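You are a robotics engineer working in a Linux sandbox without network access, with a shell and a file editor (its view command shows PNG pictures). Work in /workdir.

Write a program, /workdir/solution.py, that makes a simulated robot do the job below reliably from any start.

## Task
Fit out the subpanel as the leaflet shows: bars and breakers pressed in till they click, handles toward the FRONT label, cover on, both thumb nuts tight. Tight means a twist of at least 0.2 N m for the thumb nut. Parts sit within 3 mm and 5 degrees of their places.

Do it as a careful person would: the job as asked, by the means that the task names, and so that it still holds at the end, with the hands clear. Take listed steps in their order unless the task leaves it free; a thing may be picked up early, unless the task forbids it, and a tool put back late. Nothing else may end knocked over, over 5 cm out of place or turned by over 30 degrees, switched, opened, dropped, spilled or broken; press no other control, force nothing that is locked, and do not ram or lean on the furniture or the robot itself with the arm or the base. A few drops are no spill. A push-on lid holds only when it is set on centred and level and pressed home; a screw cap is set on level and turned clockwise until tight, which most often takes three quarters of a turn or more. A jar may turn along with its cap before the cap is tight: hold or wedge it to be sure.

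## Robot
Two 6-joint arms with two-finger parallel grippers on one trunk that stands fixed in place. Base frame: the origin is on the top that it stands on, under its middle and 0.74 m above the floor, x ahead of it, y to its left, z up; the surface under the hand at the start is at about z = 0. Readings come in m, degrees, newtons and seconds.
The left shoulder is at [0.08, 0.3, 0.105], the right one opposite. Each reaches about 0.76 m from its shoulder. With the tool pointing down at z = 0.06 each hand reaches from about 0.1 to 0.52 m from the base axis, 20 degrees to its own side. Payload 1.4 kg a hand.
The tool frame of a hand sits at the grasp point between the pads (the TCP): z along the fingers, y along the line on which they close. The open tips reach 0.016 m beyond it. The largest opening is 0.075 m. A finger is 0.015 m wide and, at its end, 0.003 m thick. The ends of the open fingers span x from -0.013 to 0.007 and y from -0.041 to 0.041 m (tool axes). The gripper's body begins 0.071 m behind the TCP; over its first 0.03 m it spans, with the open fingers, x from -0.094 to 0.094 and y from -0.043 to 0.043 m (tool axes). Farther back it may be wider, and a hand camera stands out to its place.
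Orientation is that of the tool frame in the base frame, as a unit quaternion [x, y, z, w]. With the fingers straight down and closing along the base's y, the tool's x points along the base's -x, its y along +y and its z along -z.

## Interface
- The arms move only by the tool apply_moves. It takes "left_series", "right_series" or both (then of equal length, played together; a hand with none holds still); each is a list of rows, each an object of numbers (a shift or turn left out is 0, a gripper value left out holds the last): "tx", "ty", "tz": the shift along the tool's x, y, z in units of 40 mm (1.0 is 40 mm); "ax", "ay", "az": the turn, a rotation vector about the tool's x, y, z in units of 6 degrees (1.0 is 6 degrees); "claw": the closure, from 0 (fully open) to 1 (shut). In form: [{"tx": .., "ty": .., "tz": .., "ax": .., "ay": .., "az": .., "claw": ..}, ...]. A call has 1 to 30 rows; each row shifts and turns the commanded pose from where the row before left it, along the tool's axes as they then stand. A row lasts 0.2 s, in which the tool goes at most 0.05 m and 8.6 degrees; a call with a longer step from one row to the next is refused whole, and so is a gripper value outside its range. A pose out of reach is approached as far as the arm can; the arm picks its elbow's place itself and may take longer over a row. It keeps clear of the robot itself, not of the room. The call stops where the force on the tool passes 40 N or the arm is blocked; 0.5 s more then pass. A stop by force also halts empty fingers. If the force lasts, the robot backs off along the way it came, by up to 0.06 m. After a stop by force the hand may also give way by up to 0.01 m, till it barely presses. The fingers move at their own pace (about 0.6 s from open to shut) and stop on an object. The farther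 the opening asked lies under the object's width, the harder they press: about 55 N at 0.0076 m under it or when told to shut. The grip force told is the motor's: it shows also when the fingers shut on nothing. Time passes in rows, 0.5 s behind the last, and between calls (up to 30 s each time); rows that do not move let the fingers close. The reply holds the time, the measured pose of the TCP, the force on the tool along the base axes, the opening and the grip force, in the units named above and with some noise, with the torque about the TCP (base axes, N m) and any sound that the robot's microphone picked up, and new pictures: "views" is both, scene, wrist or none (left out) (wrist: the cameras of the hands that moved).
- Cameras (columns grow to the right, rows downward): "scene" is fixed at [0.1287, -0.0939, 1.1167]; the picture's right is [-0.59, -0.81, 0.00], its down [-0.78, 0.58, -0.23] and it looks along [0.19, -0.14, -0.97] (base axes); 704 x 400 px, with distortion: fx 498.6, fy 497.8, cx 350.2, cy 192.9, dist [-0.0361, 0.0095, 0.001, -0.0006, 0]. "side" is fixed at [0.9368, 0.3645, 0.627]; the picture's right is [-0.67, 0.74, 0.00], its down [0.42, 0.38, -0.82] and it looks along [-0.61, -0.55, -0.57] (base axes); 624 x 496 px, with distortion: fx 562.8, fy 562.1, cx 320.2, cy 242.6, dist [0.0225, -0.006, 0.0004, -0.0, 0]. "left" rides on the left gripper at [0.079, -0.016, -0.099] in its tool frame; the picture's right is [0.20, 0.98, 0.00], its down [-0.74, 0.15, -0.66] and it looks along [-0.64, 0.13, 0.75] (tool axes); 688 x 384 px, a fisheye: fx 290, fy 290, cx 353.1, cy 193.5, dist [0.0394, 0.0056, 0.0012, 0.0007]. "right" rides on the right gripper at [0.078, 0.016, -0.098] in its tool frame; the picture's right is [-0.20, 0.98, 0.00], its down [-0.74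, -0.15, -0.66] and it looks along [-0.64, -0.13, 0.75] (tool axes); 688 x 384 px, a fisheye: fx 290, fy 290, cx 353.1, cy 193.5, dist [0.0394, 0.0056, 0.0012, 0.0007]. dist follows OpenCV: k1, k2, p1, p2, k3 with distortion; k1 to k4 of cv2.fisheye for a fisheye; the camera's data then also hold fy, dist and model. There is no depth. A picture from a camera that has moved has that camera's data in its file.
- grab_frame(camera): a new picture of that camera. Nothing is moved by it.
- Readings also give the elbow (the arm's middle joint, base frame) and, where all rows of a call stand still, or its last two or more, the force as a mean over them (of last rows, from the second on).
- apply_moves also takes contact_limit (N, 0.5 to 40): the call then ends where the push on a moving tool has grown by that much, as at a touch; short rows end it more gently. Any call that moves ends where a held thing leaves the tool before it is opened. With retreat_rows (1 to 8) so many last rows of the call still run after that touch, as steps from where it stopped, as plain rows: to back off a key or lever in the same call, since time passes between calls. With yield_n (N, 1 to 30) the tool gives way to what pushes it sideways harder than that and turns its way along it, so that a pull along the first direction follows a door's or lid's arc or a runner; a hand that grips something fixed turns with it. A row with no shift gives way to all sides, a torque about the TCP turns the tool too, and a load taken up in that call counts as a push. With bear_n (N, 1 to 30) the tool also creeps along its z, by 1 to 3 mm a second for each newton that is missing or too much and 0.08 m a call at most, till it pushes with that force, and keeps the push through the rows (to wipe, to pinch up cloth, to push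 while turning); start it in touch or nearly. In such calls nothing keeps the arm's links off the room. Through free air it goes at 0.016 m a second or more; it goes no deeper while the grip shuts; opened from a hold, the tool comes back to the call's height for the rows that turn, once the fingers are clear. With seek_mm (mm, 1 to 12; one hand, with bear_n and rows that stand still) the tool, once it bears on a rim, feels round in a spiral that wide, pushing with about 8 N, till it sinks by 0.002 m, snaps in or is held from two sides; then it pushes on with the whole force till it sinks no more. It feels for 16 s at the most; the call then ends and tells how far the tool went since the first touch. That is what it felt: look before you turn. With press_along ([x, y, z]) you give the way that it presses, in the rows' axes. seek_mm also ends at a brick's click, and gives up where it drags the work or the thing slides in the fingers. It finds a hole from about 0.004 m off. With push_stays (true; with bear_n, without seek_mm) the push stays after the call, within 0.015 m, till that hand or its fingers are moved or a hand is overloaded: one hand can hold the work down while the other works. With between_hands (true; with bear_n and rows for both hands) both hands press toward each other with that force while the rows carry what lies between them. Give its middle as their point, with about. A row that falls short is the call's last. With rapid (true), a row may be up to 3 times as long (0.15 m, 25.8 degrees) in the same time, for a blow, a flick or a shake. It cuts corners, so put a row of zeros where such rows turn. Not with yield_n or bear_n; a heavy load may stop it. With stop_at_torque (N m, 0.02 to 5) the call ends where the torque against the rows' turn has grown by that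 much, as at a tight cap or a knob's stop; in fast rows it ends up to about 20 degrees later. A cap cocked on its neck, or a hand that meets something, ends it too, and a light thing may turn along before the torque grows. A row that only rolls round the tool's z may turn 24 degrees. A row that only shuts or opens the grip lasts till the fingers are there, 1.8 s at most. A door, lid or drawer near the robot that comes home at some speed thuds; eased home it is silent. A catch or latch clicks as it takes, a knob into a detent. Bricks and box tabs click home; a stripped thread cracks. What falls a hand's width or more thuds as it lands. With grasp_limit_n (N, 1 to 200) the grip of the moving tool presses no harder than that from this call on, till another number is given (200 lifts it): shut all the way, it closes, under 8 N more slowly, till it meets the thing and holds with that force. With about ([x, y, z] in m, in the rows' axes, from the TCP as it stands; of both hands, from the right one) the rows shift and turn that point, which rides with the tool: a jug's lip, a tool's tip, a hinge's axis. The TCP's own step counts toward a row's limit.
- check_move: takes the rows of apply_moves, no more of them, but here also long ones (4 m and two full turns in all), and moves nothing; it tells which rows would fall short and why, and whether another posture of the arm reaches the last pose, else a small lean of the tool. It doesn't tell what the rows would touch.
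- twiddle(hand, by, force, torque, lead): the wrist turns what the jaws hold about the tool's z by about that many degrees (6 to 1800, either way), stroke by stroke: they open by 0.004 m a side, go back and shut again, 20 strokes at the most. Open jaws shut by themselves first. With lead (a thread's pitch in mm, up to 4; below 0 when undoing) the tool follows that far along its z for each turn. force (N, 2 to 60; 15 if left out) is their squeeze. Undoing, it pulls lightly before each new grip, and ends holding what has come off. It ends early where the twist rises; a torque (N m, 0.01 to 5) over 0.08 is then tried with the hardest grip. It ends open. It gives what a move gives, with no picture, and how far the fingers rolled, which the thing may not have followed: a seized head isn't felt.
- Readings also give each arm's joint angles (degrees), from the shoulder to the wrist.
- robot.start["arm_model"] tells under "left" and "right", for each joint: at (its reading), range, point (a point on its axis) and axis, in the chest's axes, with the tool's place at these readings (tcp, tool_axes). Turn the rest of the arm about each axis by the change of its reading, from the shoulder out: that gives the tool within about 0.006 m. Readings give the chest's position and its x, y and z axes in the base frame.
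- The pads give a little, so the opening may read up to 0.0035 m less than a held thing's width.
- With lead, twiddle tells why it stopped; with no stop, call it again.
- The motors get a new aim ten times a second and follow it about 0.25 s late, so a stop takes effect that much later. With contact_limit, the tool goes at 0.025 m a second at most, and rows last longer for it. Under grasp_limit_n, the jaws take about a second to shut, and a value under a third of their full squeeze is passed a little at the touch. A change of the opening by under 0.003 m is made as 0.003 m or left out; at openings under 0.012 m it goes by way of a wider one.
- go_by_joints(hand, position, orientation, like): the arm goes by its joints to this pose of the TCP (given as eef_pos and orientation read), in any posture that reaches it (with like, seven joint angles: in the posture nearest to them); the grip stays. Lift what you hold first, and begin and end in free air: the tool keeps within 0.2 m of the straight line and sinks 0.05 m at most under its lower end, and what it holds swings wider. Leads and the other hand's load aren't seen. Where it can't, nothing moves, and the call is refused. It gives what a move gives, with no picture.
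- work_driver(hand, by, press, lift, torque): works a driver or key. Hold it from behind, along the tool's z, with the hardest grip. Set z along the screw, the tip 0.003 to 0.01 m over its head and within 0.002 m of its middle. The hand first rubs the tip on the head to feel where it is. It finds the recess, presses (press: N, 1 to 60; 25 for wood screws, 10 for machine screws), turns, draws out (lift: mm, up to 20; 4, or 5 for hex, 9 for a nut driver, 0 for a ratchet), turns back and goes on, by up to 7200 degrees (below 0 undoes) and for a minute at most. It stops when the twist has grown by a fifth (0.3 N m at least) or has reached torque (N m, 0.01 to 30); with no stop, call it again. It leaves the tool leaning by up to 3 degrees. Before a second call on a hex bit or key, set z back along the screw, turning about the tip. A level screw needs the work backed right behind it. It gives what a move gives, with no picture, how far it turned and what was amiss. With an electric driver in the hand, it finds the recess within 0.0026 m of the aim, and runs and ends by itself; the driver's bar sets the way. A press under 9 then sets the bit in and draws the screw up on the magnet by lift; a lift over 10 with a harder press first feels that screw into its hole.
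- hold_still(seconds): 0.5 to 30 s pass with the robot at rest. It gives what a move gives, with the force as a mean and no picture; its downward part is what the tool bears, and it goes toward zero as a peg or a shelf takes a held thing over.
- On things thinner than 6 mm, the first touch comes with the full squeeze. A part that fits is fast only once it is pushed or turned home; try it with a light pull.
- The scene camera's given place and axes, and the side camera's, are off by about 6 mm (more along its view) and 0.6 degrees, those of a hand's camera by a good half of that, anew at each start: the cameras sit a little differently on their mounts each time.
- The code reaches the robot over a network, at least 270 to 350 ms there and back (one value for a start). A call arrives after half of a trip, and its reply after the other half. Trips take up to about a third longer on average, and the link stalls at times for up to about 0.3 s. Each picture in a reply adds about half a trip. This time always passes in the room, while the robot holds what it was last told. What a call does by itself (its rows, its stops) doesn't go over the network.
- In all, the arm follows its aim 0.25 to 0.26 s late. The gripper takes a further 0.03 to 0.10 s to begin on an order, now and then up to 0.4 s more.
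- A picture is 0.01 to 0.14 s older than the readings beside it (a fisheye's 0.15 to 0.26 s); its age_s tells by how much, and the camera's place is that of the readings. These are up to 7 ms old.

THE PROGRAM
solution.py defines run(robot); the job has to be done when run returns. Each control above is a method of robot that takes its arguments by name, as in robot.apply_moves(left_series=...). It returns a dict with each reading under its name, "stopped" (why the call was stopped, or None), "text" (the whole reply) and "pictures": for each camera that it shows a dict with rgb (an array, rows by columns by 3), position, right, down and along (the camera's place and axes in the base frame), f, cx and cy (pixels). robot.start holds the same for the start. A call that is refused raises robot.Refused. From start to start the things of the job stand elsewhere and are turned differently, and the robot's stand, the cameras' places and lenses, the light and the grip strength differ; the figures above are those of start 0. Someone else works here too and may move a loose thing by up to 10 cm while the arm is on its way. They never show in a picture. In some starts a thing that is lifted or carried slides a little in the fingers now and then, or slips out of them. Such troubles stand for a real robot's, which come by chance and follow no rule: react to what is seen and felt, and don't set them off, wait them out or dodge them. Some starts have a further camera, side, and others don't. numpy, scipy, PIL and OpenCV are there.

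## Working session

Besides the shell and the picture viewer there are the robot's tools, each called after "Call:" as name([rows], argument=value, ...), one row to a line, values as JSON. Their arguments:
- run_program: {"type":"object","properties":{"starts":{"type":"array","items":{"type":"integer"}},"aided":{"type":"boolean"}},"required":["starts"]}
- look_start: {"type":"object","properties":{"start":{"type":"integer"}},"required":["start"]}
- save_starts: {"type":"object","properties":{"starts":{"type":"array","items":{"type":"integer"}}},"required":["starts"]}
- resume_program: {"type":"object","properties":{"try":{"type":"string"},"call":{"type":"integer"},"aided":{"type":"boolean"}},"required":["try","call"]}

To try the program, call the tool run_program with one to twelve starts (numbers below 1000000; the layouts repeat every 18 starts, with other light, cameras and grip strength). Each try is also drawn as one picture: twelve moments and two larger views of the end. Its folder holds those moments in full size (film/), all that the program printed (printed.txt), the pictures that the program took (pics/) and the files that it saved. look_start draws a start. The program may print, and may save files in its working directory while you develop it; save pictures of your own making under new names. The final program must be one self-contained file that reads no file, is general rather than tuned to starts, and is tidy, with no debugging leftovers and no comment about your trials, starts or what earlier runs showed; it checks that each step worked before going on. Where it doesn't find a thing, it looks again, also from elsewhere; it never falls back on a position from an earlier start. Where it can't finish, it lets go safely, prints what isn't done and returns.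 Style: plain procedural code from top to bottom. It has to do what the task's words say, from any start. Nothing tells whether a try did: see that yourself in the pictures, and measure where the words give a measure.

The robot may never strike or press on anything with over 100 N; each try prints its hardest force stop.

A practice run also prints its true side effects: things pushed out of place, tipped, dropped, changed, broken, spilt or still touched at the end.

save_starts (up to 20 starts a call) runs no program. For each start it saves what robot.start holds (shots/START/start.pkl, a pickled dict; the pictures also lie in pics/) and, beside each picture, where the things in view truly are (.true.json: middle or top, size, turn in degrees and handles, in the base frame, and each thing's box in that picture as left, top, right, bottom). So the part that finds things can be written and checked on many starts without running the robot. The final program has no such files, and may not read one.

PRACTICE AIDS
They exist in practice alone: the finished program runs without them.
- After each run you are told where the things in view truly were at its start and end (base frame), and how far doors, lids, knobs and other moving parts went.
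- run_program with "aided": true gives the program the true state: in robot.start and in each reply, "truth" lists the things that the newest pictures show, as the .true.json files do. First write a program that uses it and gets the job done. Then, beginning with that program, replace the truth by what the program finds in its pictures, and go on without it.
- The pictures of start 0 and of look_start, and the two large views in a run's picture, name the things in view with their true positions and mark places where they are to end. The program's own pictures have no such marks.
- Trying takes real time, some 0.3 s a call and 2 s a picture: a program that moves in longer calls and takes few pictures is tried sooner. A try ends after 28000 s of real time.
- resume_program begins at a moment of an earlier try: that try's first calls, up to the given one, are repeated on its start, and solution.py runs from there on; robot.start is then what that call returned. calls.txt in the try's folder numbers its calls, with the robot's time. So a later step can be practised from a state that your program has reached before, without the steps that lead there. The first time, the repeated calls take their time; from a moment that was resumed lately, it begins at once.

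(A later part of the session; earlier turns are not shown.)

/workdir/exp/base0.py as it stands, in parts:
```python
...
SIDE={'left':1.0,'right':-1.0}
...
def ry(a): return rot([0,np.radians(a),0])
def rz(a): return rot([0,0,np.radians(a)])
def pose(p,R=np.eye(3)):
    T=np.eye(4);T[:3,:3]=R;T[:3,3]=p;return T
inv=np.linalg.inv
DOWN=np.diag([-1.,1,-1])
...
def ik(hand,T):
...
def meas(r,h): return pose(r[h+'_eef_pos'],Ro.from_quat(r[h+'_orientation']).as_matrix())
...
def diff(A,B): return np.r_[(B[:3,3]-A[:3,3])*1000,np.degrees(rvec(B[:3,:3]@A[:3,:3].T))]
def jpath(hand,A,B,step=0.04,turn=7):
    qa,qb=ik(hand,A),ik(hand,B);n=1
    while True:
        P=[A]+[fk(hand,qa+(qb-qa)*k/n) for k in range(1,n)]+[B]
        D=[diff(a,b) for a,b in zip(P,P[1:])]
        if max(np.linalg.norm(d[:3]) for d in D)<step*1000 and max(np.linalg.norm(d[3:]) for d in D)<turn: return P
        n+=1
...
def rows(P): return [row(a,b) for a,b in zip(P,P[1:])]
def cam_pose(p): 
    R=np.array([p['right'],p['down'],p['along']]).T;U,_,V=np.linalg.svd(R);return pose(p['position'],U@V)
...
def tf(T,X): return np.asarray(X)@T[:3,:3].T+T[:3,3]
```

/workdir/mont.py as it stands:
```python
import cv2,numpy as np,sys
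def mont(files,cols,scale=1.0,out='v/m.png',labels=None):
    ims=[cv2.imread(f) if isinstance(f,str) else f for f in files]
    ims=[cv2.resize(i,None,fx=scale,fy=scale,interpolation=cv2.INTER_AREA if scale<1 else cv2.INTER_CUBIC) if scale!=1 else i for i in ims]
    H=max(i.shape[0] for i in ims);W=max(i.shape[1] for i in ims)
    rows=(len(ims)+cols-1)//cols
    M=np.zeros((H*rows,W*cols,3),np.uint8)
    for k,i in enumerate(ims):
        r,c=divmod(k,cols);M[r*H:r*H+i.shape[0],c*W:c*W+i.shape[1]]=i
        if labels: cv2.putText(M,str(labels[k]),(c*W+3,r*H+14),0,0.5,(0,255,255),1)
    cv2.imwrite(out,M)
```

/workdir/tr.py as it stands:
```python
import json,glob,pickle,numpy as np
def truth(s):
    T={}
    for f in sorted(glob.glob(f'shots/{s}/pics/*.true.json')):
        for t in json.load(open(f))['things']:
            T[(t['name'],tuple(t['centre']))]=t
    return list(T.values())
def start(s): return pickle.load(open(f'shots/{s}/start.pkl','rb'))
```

View /workdir/v/m1.png

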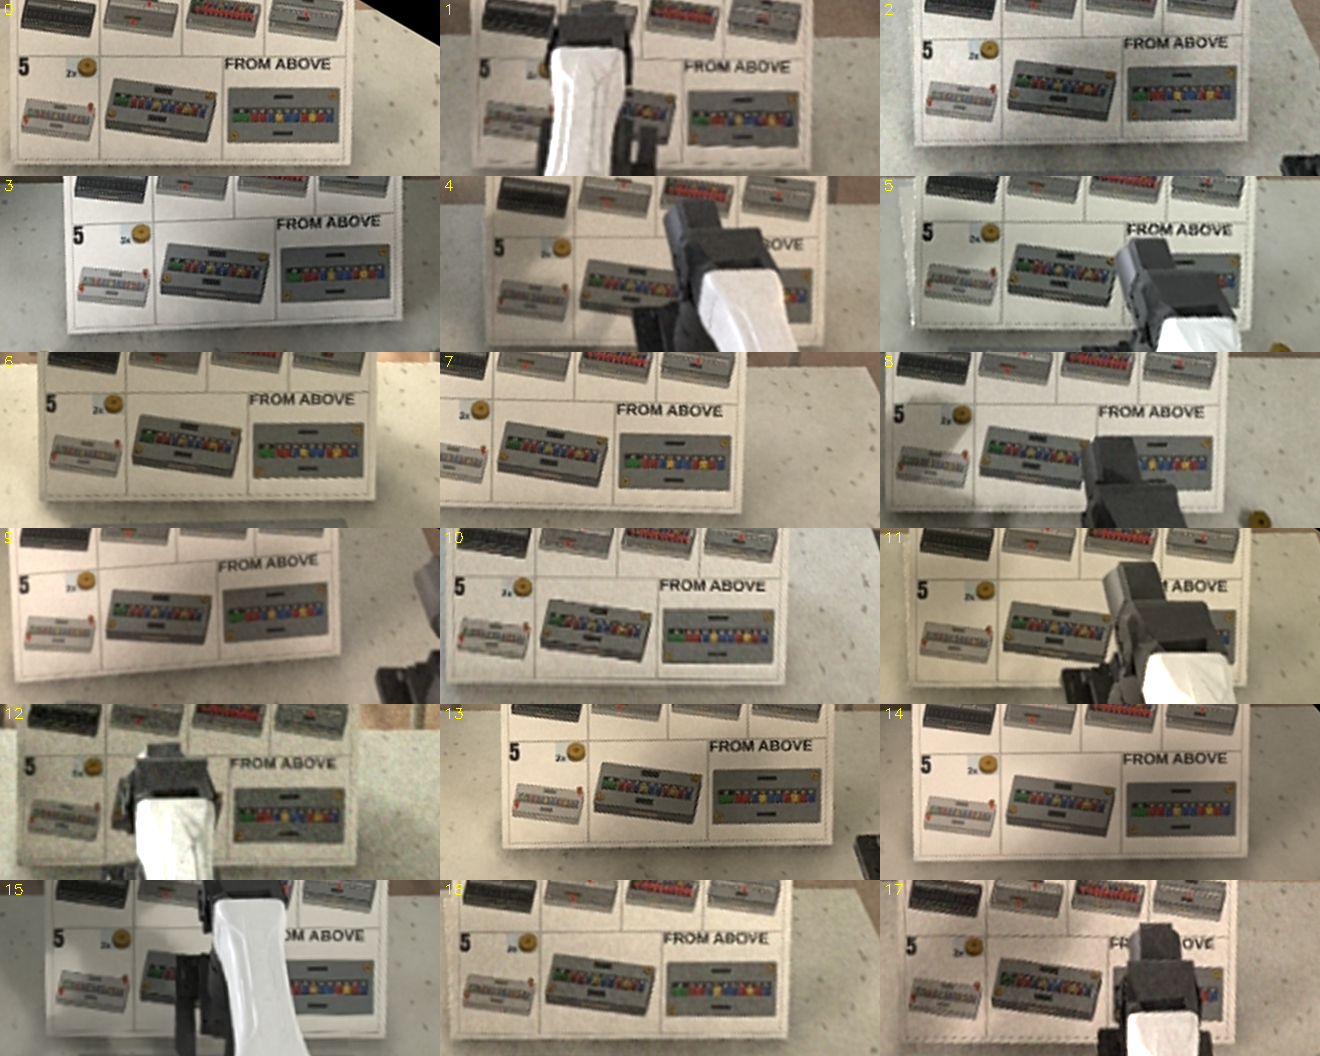

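View /workdir/v/m2.png

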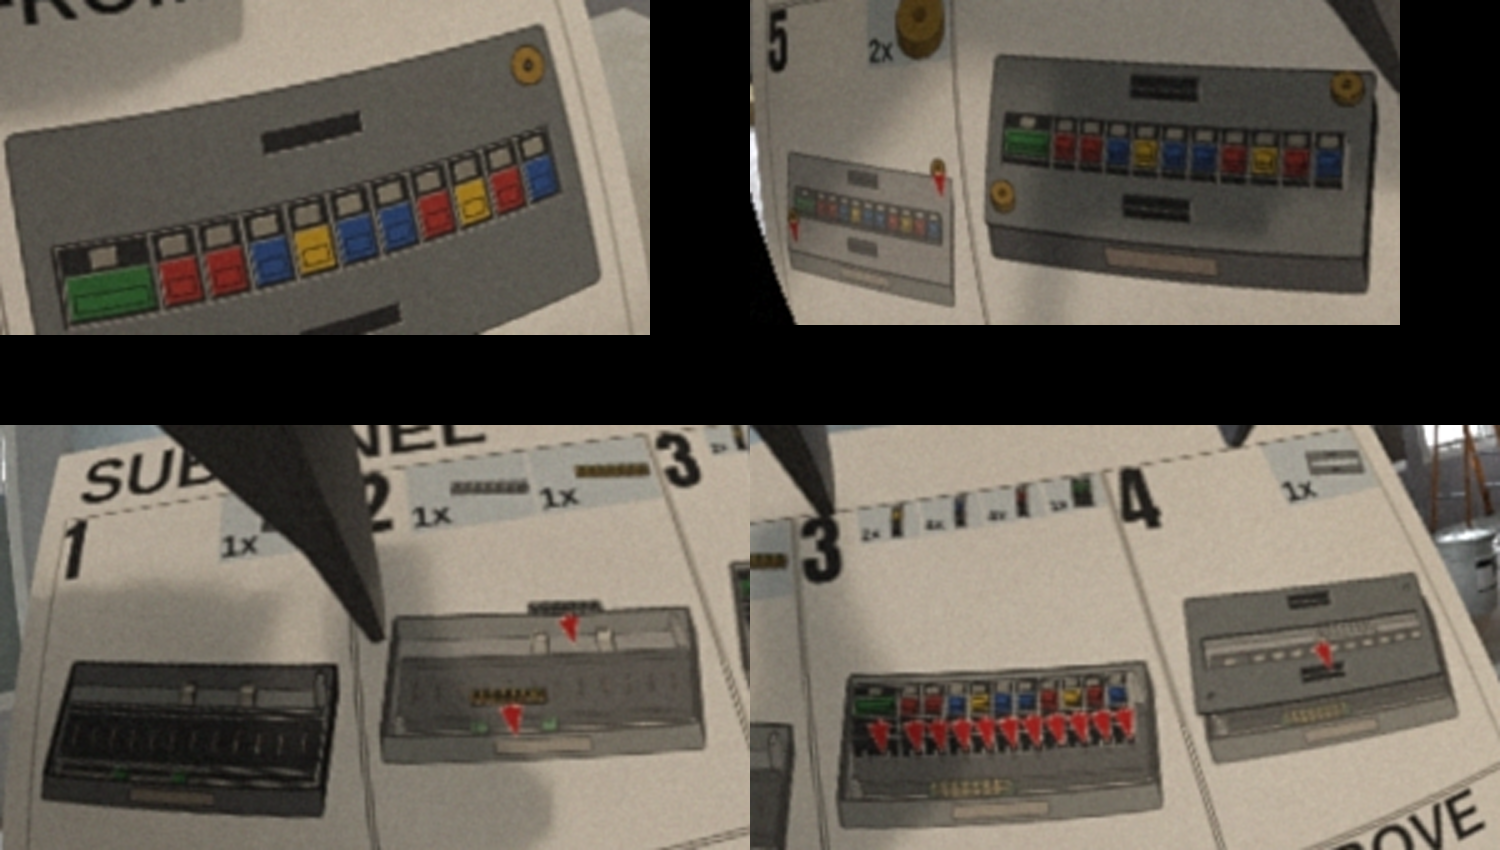

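```bash
cd /workdir
cat exp/base0.py - > solution.py <<'E'
LOG=[]
def run(robot):
    r=robot.start
    C={h:meas(r,h) for h in SIDE}
    def go(h,p,R,look=True,views='wrist',**k):
        nonlocal r
        B=pose(p,R)
        if ik(h,B) is None: print('no ik',p);return
        P=jpath(h,C[h],B);rr=rows(P)+[dict(tx=0,**k)]*2
        r=robot.apply_moves(**{h+'_series':rr},views=views if look else 'none')
        print(p,'t',r['t'],'vs cmd',diff(B,meas(r,h)),'F',r[h+'_force'],r['stopped'])
        C[h]=B
        if look: LOG.append((h,r))
    h='left'
    go(h,(0.40,0.22,0.14),DOWN)
    go(h,(0.44,0.17,0.08),DOWN)
    go(h,(0.44,0.17,0.05),rz(-40)@DOWN)
    go(h,(0.42,0.17,0.05),rz(-90)@DOWN)
    go(h,(0.42,0.17,0.07),rz(20)@DOWN)
    go(h,(0.36,0.17,0.1),DOWN,False)
    go(h,(0.29,0.16,0.06),DOWN)
    go(h,(0.29,0.16,0.06),rz(-80)@DOWN)
    go(h,(0.30,0.15,0.05),rz(-140)@DOWN)
    go(h,(0.3,0.12,0.12),rz(-60)@DOWN,False)
    go(h,(0.38,0.07,0.10),rz(-60)@DOWN)
    go(h,(0.38,0.06,0.10),rz(0)@DOWN)
    go(h,(0.47,0.03,0.10),rz(-30)@ry(-25)@DOWN)
    go(h,(0.50,0.04,0.05),rz(-30)@ry(-25)@DOWN)
    go(h,(0.50,0.04,0.04),rz(-30)@ry(-25)@rz(-50)@DOWN)
    go(h,(0.53,0.07,0.04),rz(-30)@ry(-30)@DOWN)
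    go(h,(0.47,0.03,0.12),rz(-30)@ry(-25)@DOWN,False)
    go(h,(0.18,0.05,0.14),rz(-70)@DOWN)
    go(h,(0.17,0.03,0.10),rz(-100)@DOWN)
    go(h,(0.17,0.03,0.10),rz(-20)@DOWN)
    go(h,(0.2,0.3,0.15),rz(-20)@DOWN,False)
    h='right'
    go(h,(0.25,-0.45,0.15),DOWN)
    go(h,(0.38,-0.45,0.10),DOWN)
    go(h,(0.47,-0.45,0.10),ry(-15)@DOWN)
    go(h,(0.48,-0.45,0.04),ry(-15)@DOWN)
    go(h,(0.46,-0.45,0.10),ry(-15)@DOWN,False)
    go(h,(0.38,-0.43,0.10),rz(-80)@DOWN)
    go(h,(0.45,-0.3,0.12),ry(-10)@DOWN,False)
    go(h,(0.48,-0.2,0.08),ry(-15)@DOWN)
    go(h,(0.48,-0.25,0.05),ry(-15)@rz(80)@DOWN)
    go(h,(0.48,-0.15,0.05),ry(-15)@rz(80)@DOWN)
    go(h,(0.50,-0.32,0.04),ry(-15)@rz(-40)@DOWN)
    go(h,(0.42,-0.32,0.12),ry(-10)@DOWN,False)
    go(h,(0.35,-0.33,0.09),DOWN)
    go(h,(0.33,-0.18,0.085),DOWN)
    go(h,(0.24,-0.18,0.085),DOWN)
    go(h,(0.24,-0.08,0.1),rz(40)@DOWN)
    go(h,(0.3,-0.2,0.12),DOWN,False)
    for R in (DOWN,rz(45)@DOWN,rz(-45)@DOWN):
        go(h,(0.55,-0.3,0.3),ry(-70)@R,views='both');LOG.append((h,robot.grab_frame(camera='side')))
    pickle.dump(LOG,open('log.pkl','wb'))
E
```

```text
(no output)
```

Call:
run_program(starts=[0], aided=true)

```text
start 0: the program ran to its end; ended at 118 s after 44 calls; force stops 0; side effects: fret high3 tipped; fret high3 was pushed out of place; picture: runs/005_start0/film.png
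truly, at the start (base frame, m): subpanel enclosure middle [0.296, -0.202, 0.033], turned -91.0 degrees; panel cover middle [0.497, -0.205, 0.01], turned -91.0 degrees; brass ground bar middle [0.475, 0.025, 0.008], turned -100.0 degrees; silver neutral bar middle [0.452, -0.455, 0.008], turned -91.0 degrees; green double breaker middle [0.382, -0.442, 0.033], turned -79.0 degrees; red twenty amp breaker middle [0.292, 0.017, 0.012], turned -106.0 degrees; red twenty amp breaker middle [0.265, -0.4, 0.033], turned -90.0 degrees; blue fifteen amp breaker middle [0.162, 0.014, 0.033], turned -103.0 degrees; yellow twenty five amp breaker middle [0.398, 0.004, 0.033], turned -93.0 degrees; blue fifteen amp breaker middle [0.277, -0.454, 0.012], turned -112.0 degrees; blue fifteen amp breaker middle [0.283, 0.158, 0.012], turned 73.0 degrees; red twenty amp breaker middle [0.38, 0.052, 0.033], turned -90.0 degrees; yellow twenty five amp breaker middle [0.188, -0.499, 0.033], turned -102.0 degrees; red twenty amp breaker middle [0.435, 0.167, 0.012], turned 139.0 degrees; blue fifteen amp breaker middle [0.399, -0.538, 0.033], turned -76.0 degrees; thumb nut middle [0.543, 0.07, 0.008], turned -67.0 degrees
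truly, at the end (base frame, m): subpanel enclosure middle [0.296, -0.202, 0.033], turned -91.0 degrees; panel cover middle [0.497, -0.205, 0.01], turned -91.0 degrees; brass ground bar middle [0.477, 0.026, 0.008], turned -99.0 degrees; silver neutral bar middle [0.452, -0.455, 0.008], turned -91.0 degrees; green double breaker middle [0.382, -0.442, 0.033], turned -79.0 degrees; red twenty amp breaker middle [0.292, 0.017, 0.012], turned -106.0 degrees; red twenty amp breaker middle [0.265, -0.4, 0.033], turned -90.0 degrees; blue fifteen amp breaker middle [0.162, 0.014, 0.033], turned -103.0 degrees; yellow twenty five amp breaker middle [0.398, 0.004, 0.033], turned -93.0 degrees; blue fifteen amp breaker middle [0.277, -0.454, 0.012], turned -112.0 degrees; blue fifteen amp breaker middle [0.283, 0.158, 0.012], turned 73.0 degrees; red twenty amp breaker middle [0.38, 0.052, 0.033], turned -90.0 degrees; yellow twenty five amp breaker middle [0.188, -0.499, 0.033], turned -102.0 degrees; red twenty amp breaker middle [0.435, 0.167, 0.012], turned 139.0 degrees; blue fifteen amp breaker middle [0.399, -0.538, 0.033], turned -76.0 degrees; thumb nut middle [0.543, 0.07, 0.008], turned -67.0 degrees
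0.7, -0.3] None
(0.17, 0.03, 0.1) t 52.8 vs cmd [ 1.8     0.2     3.5    -0.4983 -0.119   0.5938] F [-0.1, -0.1, 1.0] None
(0.17, 0.03, 0.1) t 56.7 vs cmd [-0.5    -1.2    -2.2     0.3783  0.166  -0.6199] F [0.5, -0.9, 0.7] None
(0.2, 0.3, 0.15) t 60.0 vs cmd [ 4.      1.8    -0.7     0.4115 -0.3052 -0.0359] F [1.4, -1.3, -0.1] None
(0.25, -0.45, 0.15) t 62.1 vs cmd [ 1.      0.4    -6.7     0.3438  0.9167  0.2292] F [0.7, -0.2, -0.5] None
(0.38, -0.45, 0.1) t 64.4 vs cmd [-1.3     2.2     1.1     0.      0.3438  0.2292] F [-2.0, 0.2, -1.2] None
(0.47, -0.45, 0.1) t 66.5 vs cmd [-2.9    -0.8     2.4    -0.3557  0.2952  0.0687] F [-1.6, 0.0, -0.1] None
(0.48, -0.45, 0.04) t 68.4 vs cmd [ 0.6    -2.4     7.3    -0.598  -0.4013  0.1524] F [-0.6, 0.0, 0.3] None
(0.46, -0.45, 0.1) t 70.2 vs cmd [ 0.5    -0.8    -6.1    -0.0837  0.75   -0.2422] F [0.0, -0.1, -0.5] None
(0.38, -0.43, 0.1) t 73.9 vs cmd [ 3.1     0.2    -2.8     0.1614  0.0141  0.873 ] F [1.9, -0.2, 0.0] None
(0.45, -0.3, 0.12) t 77.8 vs cmd [-4.1     0.1     1.7     0.05    0.13   -0.5709] F [-2.0, -0.1, 0.0] None
(0.48, -0.2, 0.08) t 79.7 vs cmd [-1.4     0.4     4.7     0.4096 -0.4013  0.4007] F [-1.0, -0.4, 0.4] None
(0.48, -0.25, 0.05) t 83.6 vs cmd [-0.1    -0.4    -3.9     0.0562  0.7387 -0.6184] F [2.6, -0.3, -0.8] None
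(0.48, -0.15, 0.05) t 85.7 vs cmd [ 0.1     0.      3.7     0.509  -0.3077  0.2408] F [-1.8, -0.5, -0.8] None
(0.5, -0.32, 0.04) t 90.8 vs cmd [-0.5    -1.      2.2    -0.6118 -0.228   0.635 ] F [-0.2, -0.3, -0.3] None
(0.42, -0.32, 0.12) t 93.4 vs cmd [ 3.1    -0.6    -5.4     0.4022  0.4822 -0.6547] F [0.7, -0.3, 0.0] None
(0.35, -0.33, 0.09) t 95.1 vs cmd [ 4.5     1.1    -1.8     0.2292  0.1146 -0.1146] F [1.3, 0.4, 0.4] None
(0.33, -0.18, 0.085) t 97.4 vs cmd [ 0.9    -0.2     0.1     0.3438  0.6875  0.2292] F [1.8, 1.7, -0.5] None
(0.24, -0.18, 0.085) t 99.4 vs cmd [0.1    0.4    1.4    0.4584 0.5729 0.1146] F [1.8, -0.2, 0.5] None
(0.24, -0.08, 0.1) t 102.2 vs cmd [-2.6    -0.6    -0.3     0.509  -0.0586 -0.3764] F [-1.4, -2.2, -0.8] None
(0.3, -0.2, 0.12) t 105.0 vs cmd [ 0.4     0.9    -2.1    -0.2292  0.1146  0.3438] F [-0.4, -0.3, 0.2] None
(0.55, -0.3, 0.3) t 108.5 vs cmd [  0.       2.2    -11.4      0.3191   1.508   -0.0563] F [-0.6, 0.6, 0.1] None
(0.55, -0.3, 0.3) t 112.1 vs cmd [ 2.1    -0.3    -3.9     0.2375  0.734   0.1918] F [0.5, -0.1, -0.6] None
(0.55, -0.3, 0.3) t 117.0 vs cmd [ 2.      1.     -4.5    -0.5771  0.5204  0.1406] F [0.0, 0.1, -0.5] None
```

```bash
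cd /workdir; python3 -c "
from mont import *
import glob
f=sorted(glob.glob('runs/005_start0/pics/*left.png'))[1:]
f+=sorted(glob.glob('runs/005_start0/pics/*right.png'))[1:]
print([x[-13:] for x in f])
g=lambda x:(255*(cv2.imread(x)/255.)**0.7).astype(np.uint8)
for n,ix in enumerate(([1,2,3,5,6,7],[8,9,11,12,13,15],[19,20,21,23,24,25])):
  mont([g(f[i]) for i in ix],2,out=f'v/m{n+1}.png',labels=[f[i][-13:] for i in ix])
print(len(f))"
```

```text
['/001_left.png', '/002_left.png', '/003_left.png', '/005_left.png', '/006_left.png', '/009_left.png', '/010_left.png', '/012_left.png', '/015_left.png', '/016_left.png', '/018_left.png', '/019_left.png', '/020_left.png', '/022_left.png', '/025_left.png', '/026_left.png', '/028_left.png', '031_right.png', '032_right.png', '033_right.png', '035_right.png', '037_right.png', '040_right.png', '042_right.png', '043_right.png', '045_right.png', '048_right.png', '049_right.png', '051_right.png', '052_right.png', '055_right.png', '057_right.png', '059_right.png']
33
```

View /workdir/v/m1.png

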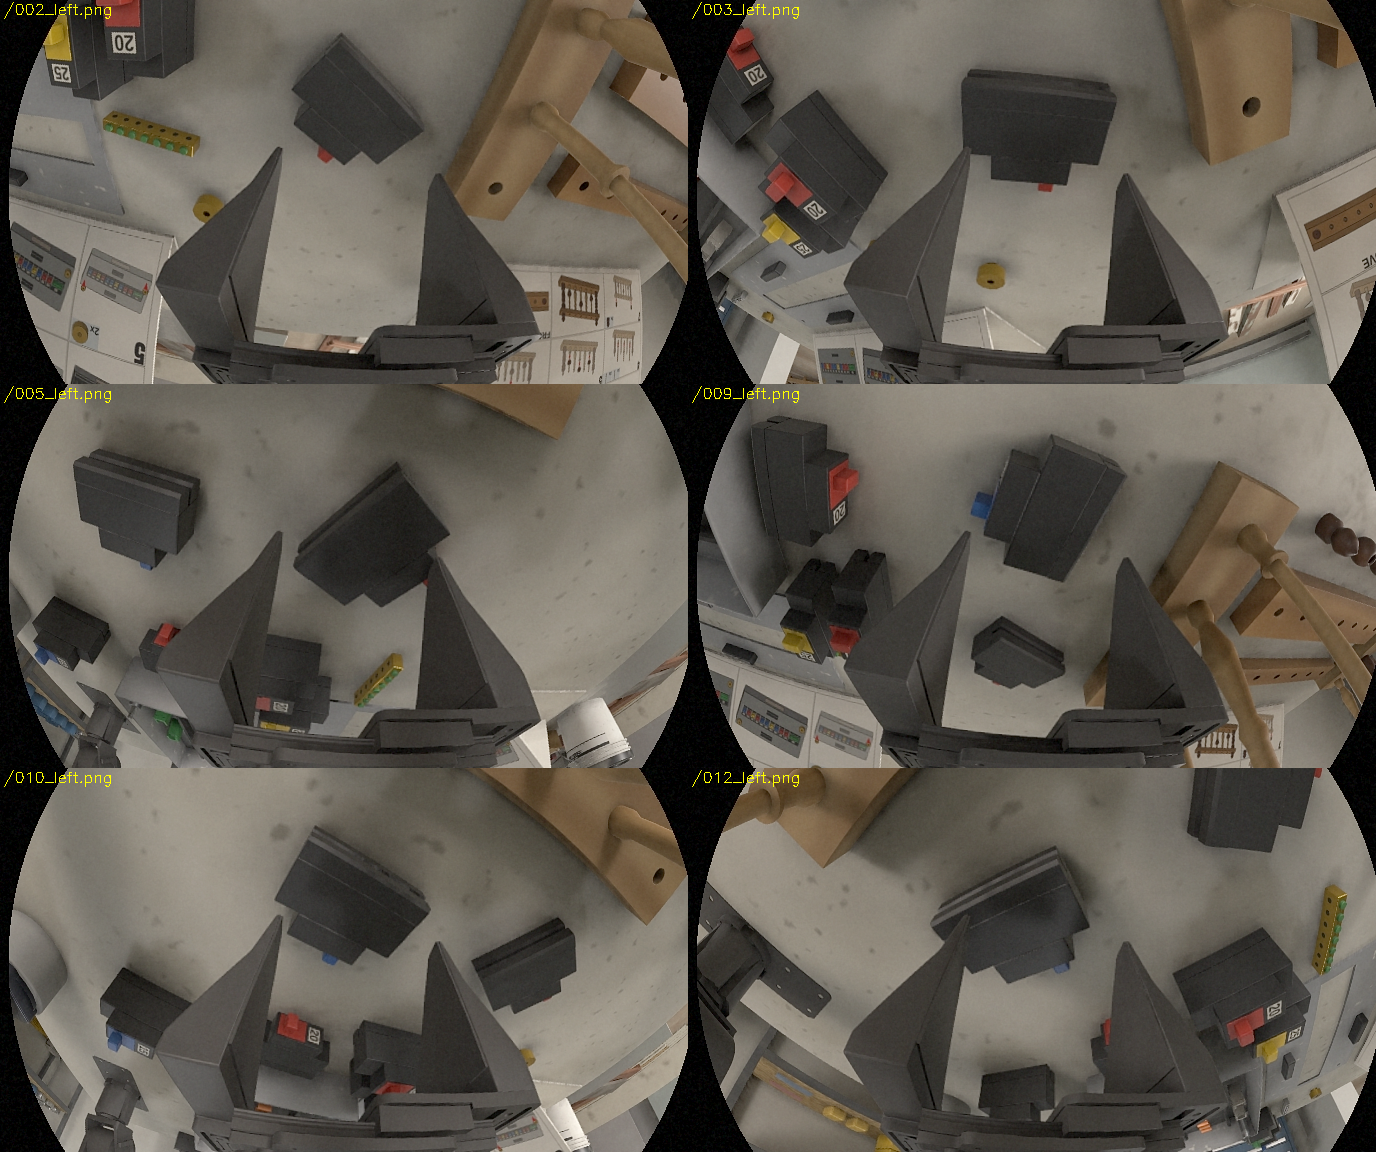

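View /workdir/v/m2.png

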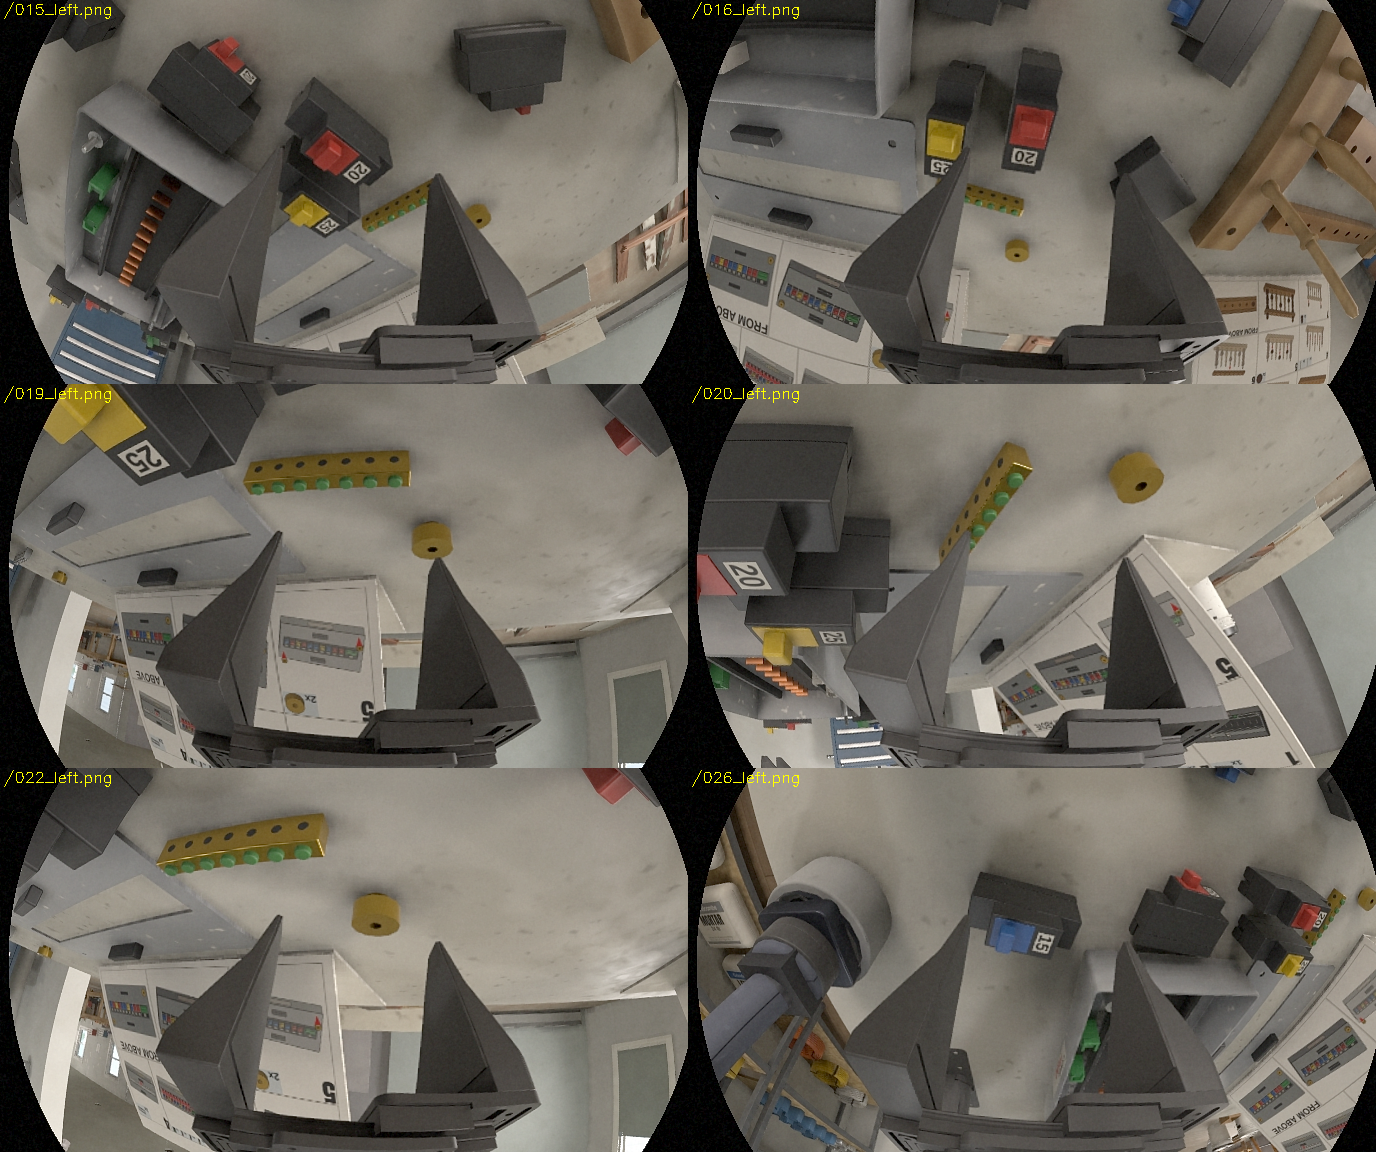

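View /workdir/v/m3.png

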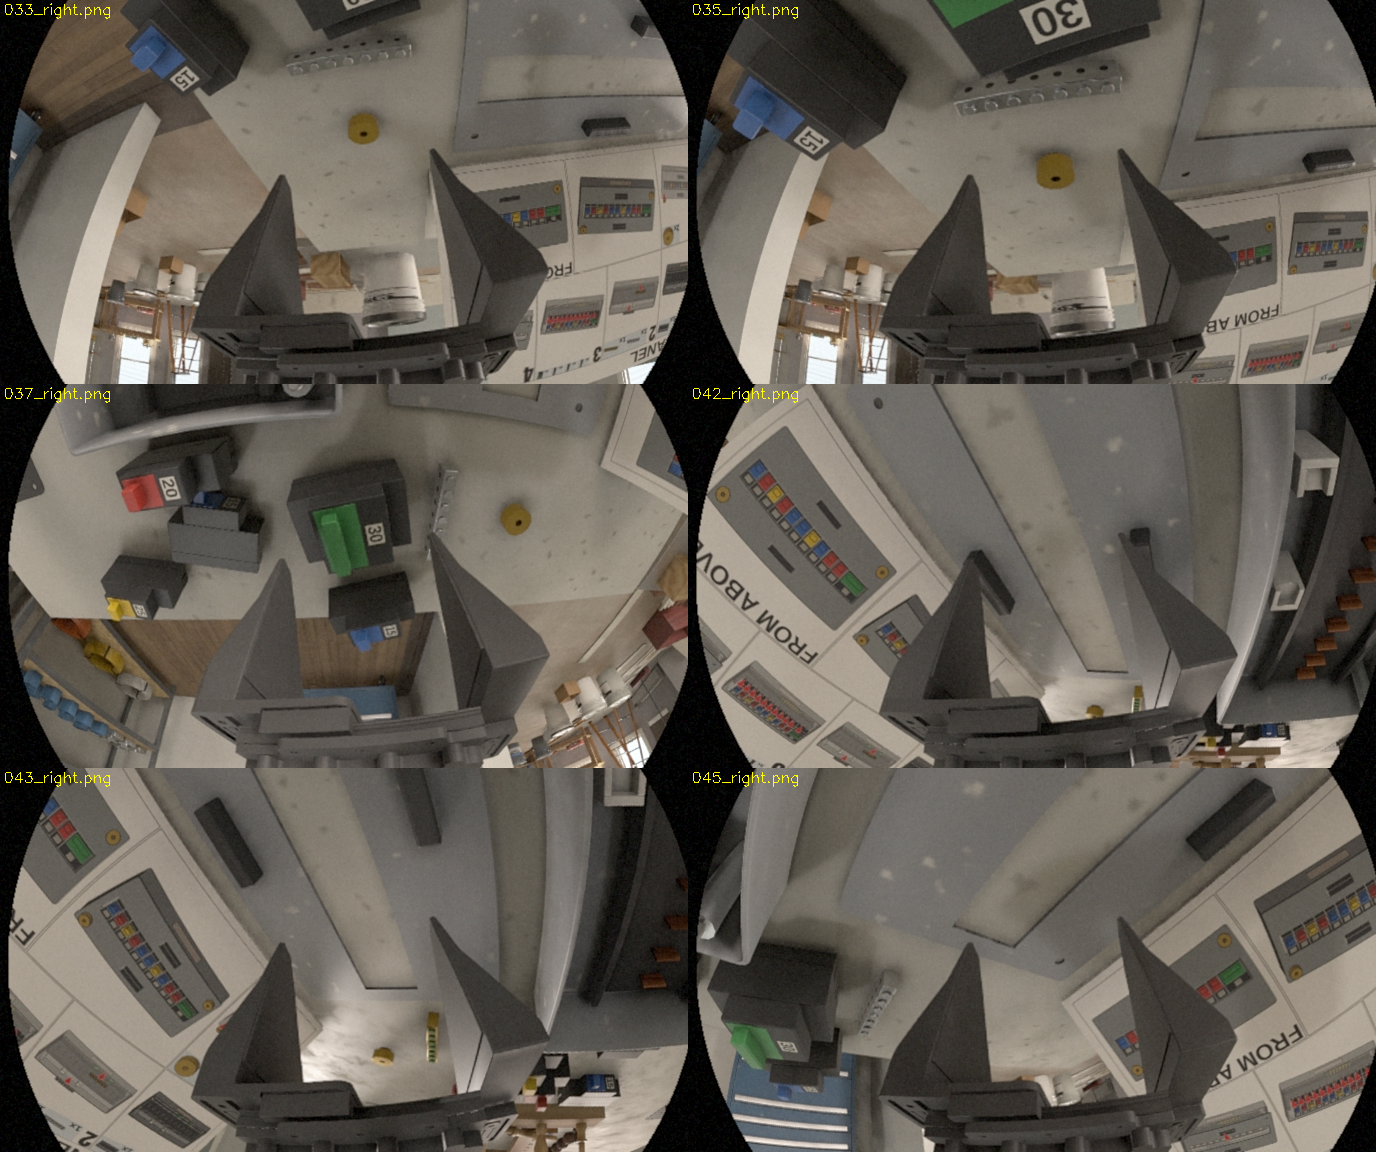

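```bash
cd /workdir; cat >> exp/base0.py <<'E'
def rays(p,uv):
    uv=np.asarray(uv,float);x=(uv[...,0]-p['cx'])/p['f'];y=(uv[...,1]-p['cy'])/p['fy'];k=p['dist']
    if p['model']=='fisheye':
        d=np.hypot(x,y)+1e-12;t=d.copy()
        for _ in range(6):
            t2=t*t;t=d/(1+t2*(k[0]+t2*(k[1]+t2*(k[2]+t2*k[3]))))
        s=np.sin(t)/d;return np.stack([x*s,y*s,np.cos(t)],-1)
    a,b=x.copy(),y.copy()
    for _ in range(6):
        r=a*a+b*b;s=1+r*(k[0]+r*(k[1]+r*k[4]))
        a,b=(x-2*k[2]*a*b-k[3]*(r+2*a*a))/s,(y-k[2]*(r+2*b*b)-2*k[3]*a*b)/s
    v=np.stack([a,b,np.ones_like(a)],-1);return v/np.linalg.norm(v,axis=-1,keepdims=True)
E
cat > /tmp/t.py <<'E'
exec(open('/workdir/exp/base0.py').read())
import sys; sys.path.insert(0,'/workdir')
from tr import *
p=start(0)['pictures']['scene'];C=cam_pose(p)
def bp(uv,z):
    uv=(np.array(uv)+.5)/4-.5+[90,0];d=rays(p,uv)@C[:3,:3].T
    return C[:3,3]+d*((z-C[2,3])/d[:,2:3])
def frame(P):
    c=P.mean(0);x=P[1]-P[0]+P[2]-P[3];return pose(c*[1,1,0],rz(np.degrees(np.arctan2(x[1],x[0]))))
P=bp([(667,935),(1166,600),(1341,843),(841,1192)],.05);E=frame(P);print(E[:3,3],tf(inv(E),P))
for n,uv,z in [('stud',[(840,1145),(1162,640)],.06),('white',[(934,810),(1041,738)],.03),('green',[(972,1053),(1080,975)],.03),('blade',[(798,1040),(1211,750)],.015)]:
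    print(n,tf(inv(E),bp(uv,z)))
P=bp([(490,666),(960,364),(1128,578),(647,907)],.003);E=frame(P);print(E[:3,3],tf(inv(E),P))
for n,uv,z in [('win',[(565,741),(1003,455),(1046,514),(606,803)],.002),('holes',[(652,858),(958,403)],.002),('lug',[(751,543),(862,700),(707,572),(797,516)],.017)]:
    print(n,tf(inv(E),bp(uv,z)))
from mont import *
g=lambda x:(255*(cv2.imread(x)/255.)**0.6).astype(np.uint8)
a=g('runs/004_start4/pics/017_right.png')[0:190,200:530]
b=g('runs/004_start4/pics/019_right.png')[0:190,230:560]
c=g('runs/005_start0/pics/042_right.png')[20:210,400:688]
d=g('runs/004_start4/pics/030_right.png')[0:190,150:480]
mont([a,b,c,d],2,scale=2.5,out='v/m2.png')
E
python3 /tmp/t.py; ls -l --time-style=full-iso runs/005_start0 | head
```

```text
[ 0.2953 -0.1927  0.    ] [[-0.1658  0.0836  0.05  ]
 [ 0.1664  0.084   0.05  ]
 [ 0.1633 -0.084   0.05  ]
 [-0.1639 -0.0836  0.05  ]]
stud [[-0.1504 -0.0641  0.06  ]
 [ 0.1485  0.0639  0.06  ]]
white [[-0.0069  0.0627  0.03  ]
 [ 0.0658  0.0626  0.03  ]]
green [[-0.066  -0.061   0.03  ]
 [ 0.0066 -0.0597  0.03  ]]
blade [[-0.1402  0.0012  0.015 ]
 [ 0.1434  0.0046  0.015 ]]
[ 0.4979 -0.1957  0.    ] [[-0.1664  0.0866  0.003 ]
 [ 0.1661  0.0848  0.003 ]
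 [ 0.1688 -0.0848  0.003 ]
 [-0.1684 -0.0866  0.003 ]]
win [[-0.1547  0.0231  0.002 ]
 [ 0.1536  0.0217  0.002 ]
 [ 0.1528 -0.0239  0.002 ]
 [-0.155  -0.0218  0.002 ]]
holes [[-0.1508 -0.0641  0.002 ]
 [ 0.1508  0.0649  0.002 ]]
lug [[-0.0015  0.0564  0.017 ]
 [-0.002  -0.0601  0.017 ]
 [-0.0323  0.0563  0.017 ]
 [ 0.0297  0.0548  0.017 ]]
total 32284
-rw-r--r-- 1 agent agent      960 1970-01-01 00:00:00.000000000 +0000 calls.txt
drwxr-xr-x 2 agent agent     4096 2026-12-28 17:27:23.117921724 +0000 film
-rw-r--r-- 1 agent agent  1378813 1970-01-01 00:00:00.000000000 +0000 film.png
-rw-r--r-- 1 agent agent 31648784 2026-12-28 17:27:12.241921326 +0000 log.pkl
drwxr-xr-x 2 agent agent     4096 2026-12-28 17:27:12.201914583 +0000 pics
-rw-r--r-- 1 agent agent     4412 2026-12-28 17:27:11.285921291 +0000 printed.txt
-rw-r--r-- 1 agent agent     5567 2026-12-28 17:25:39.606290743 +0000 solution.py
```

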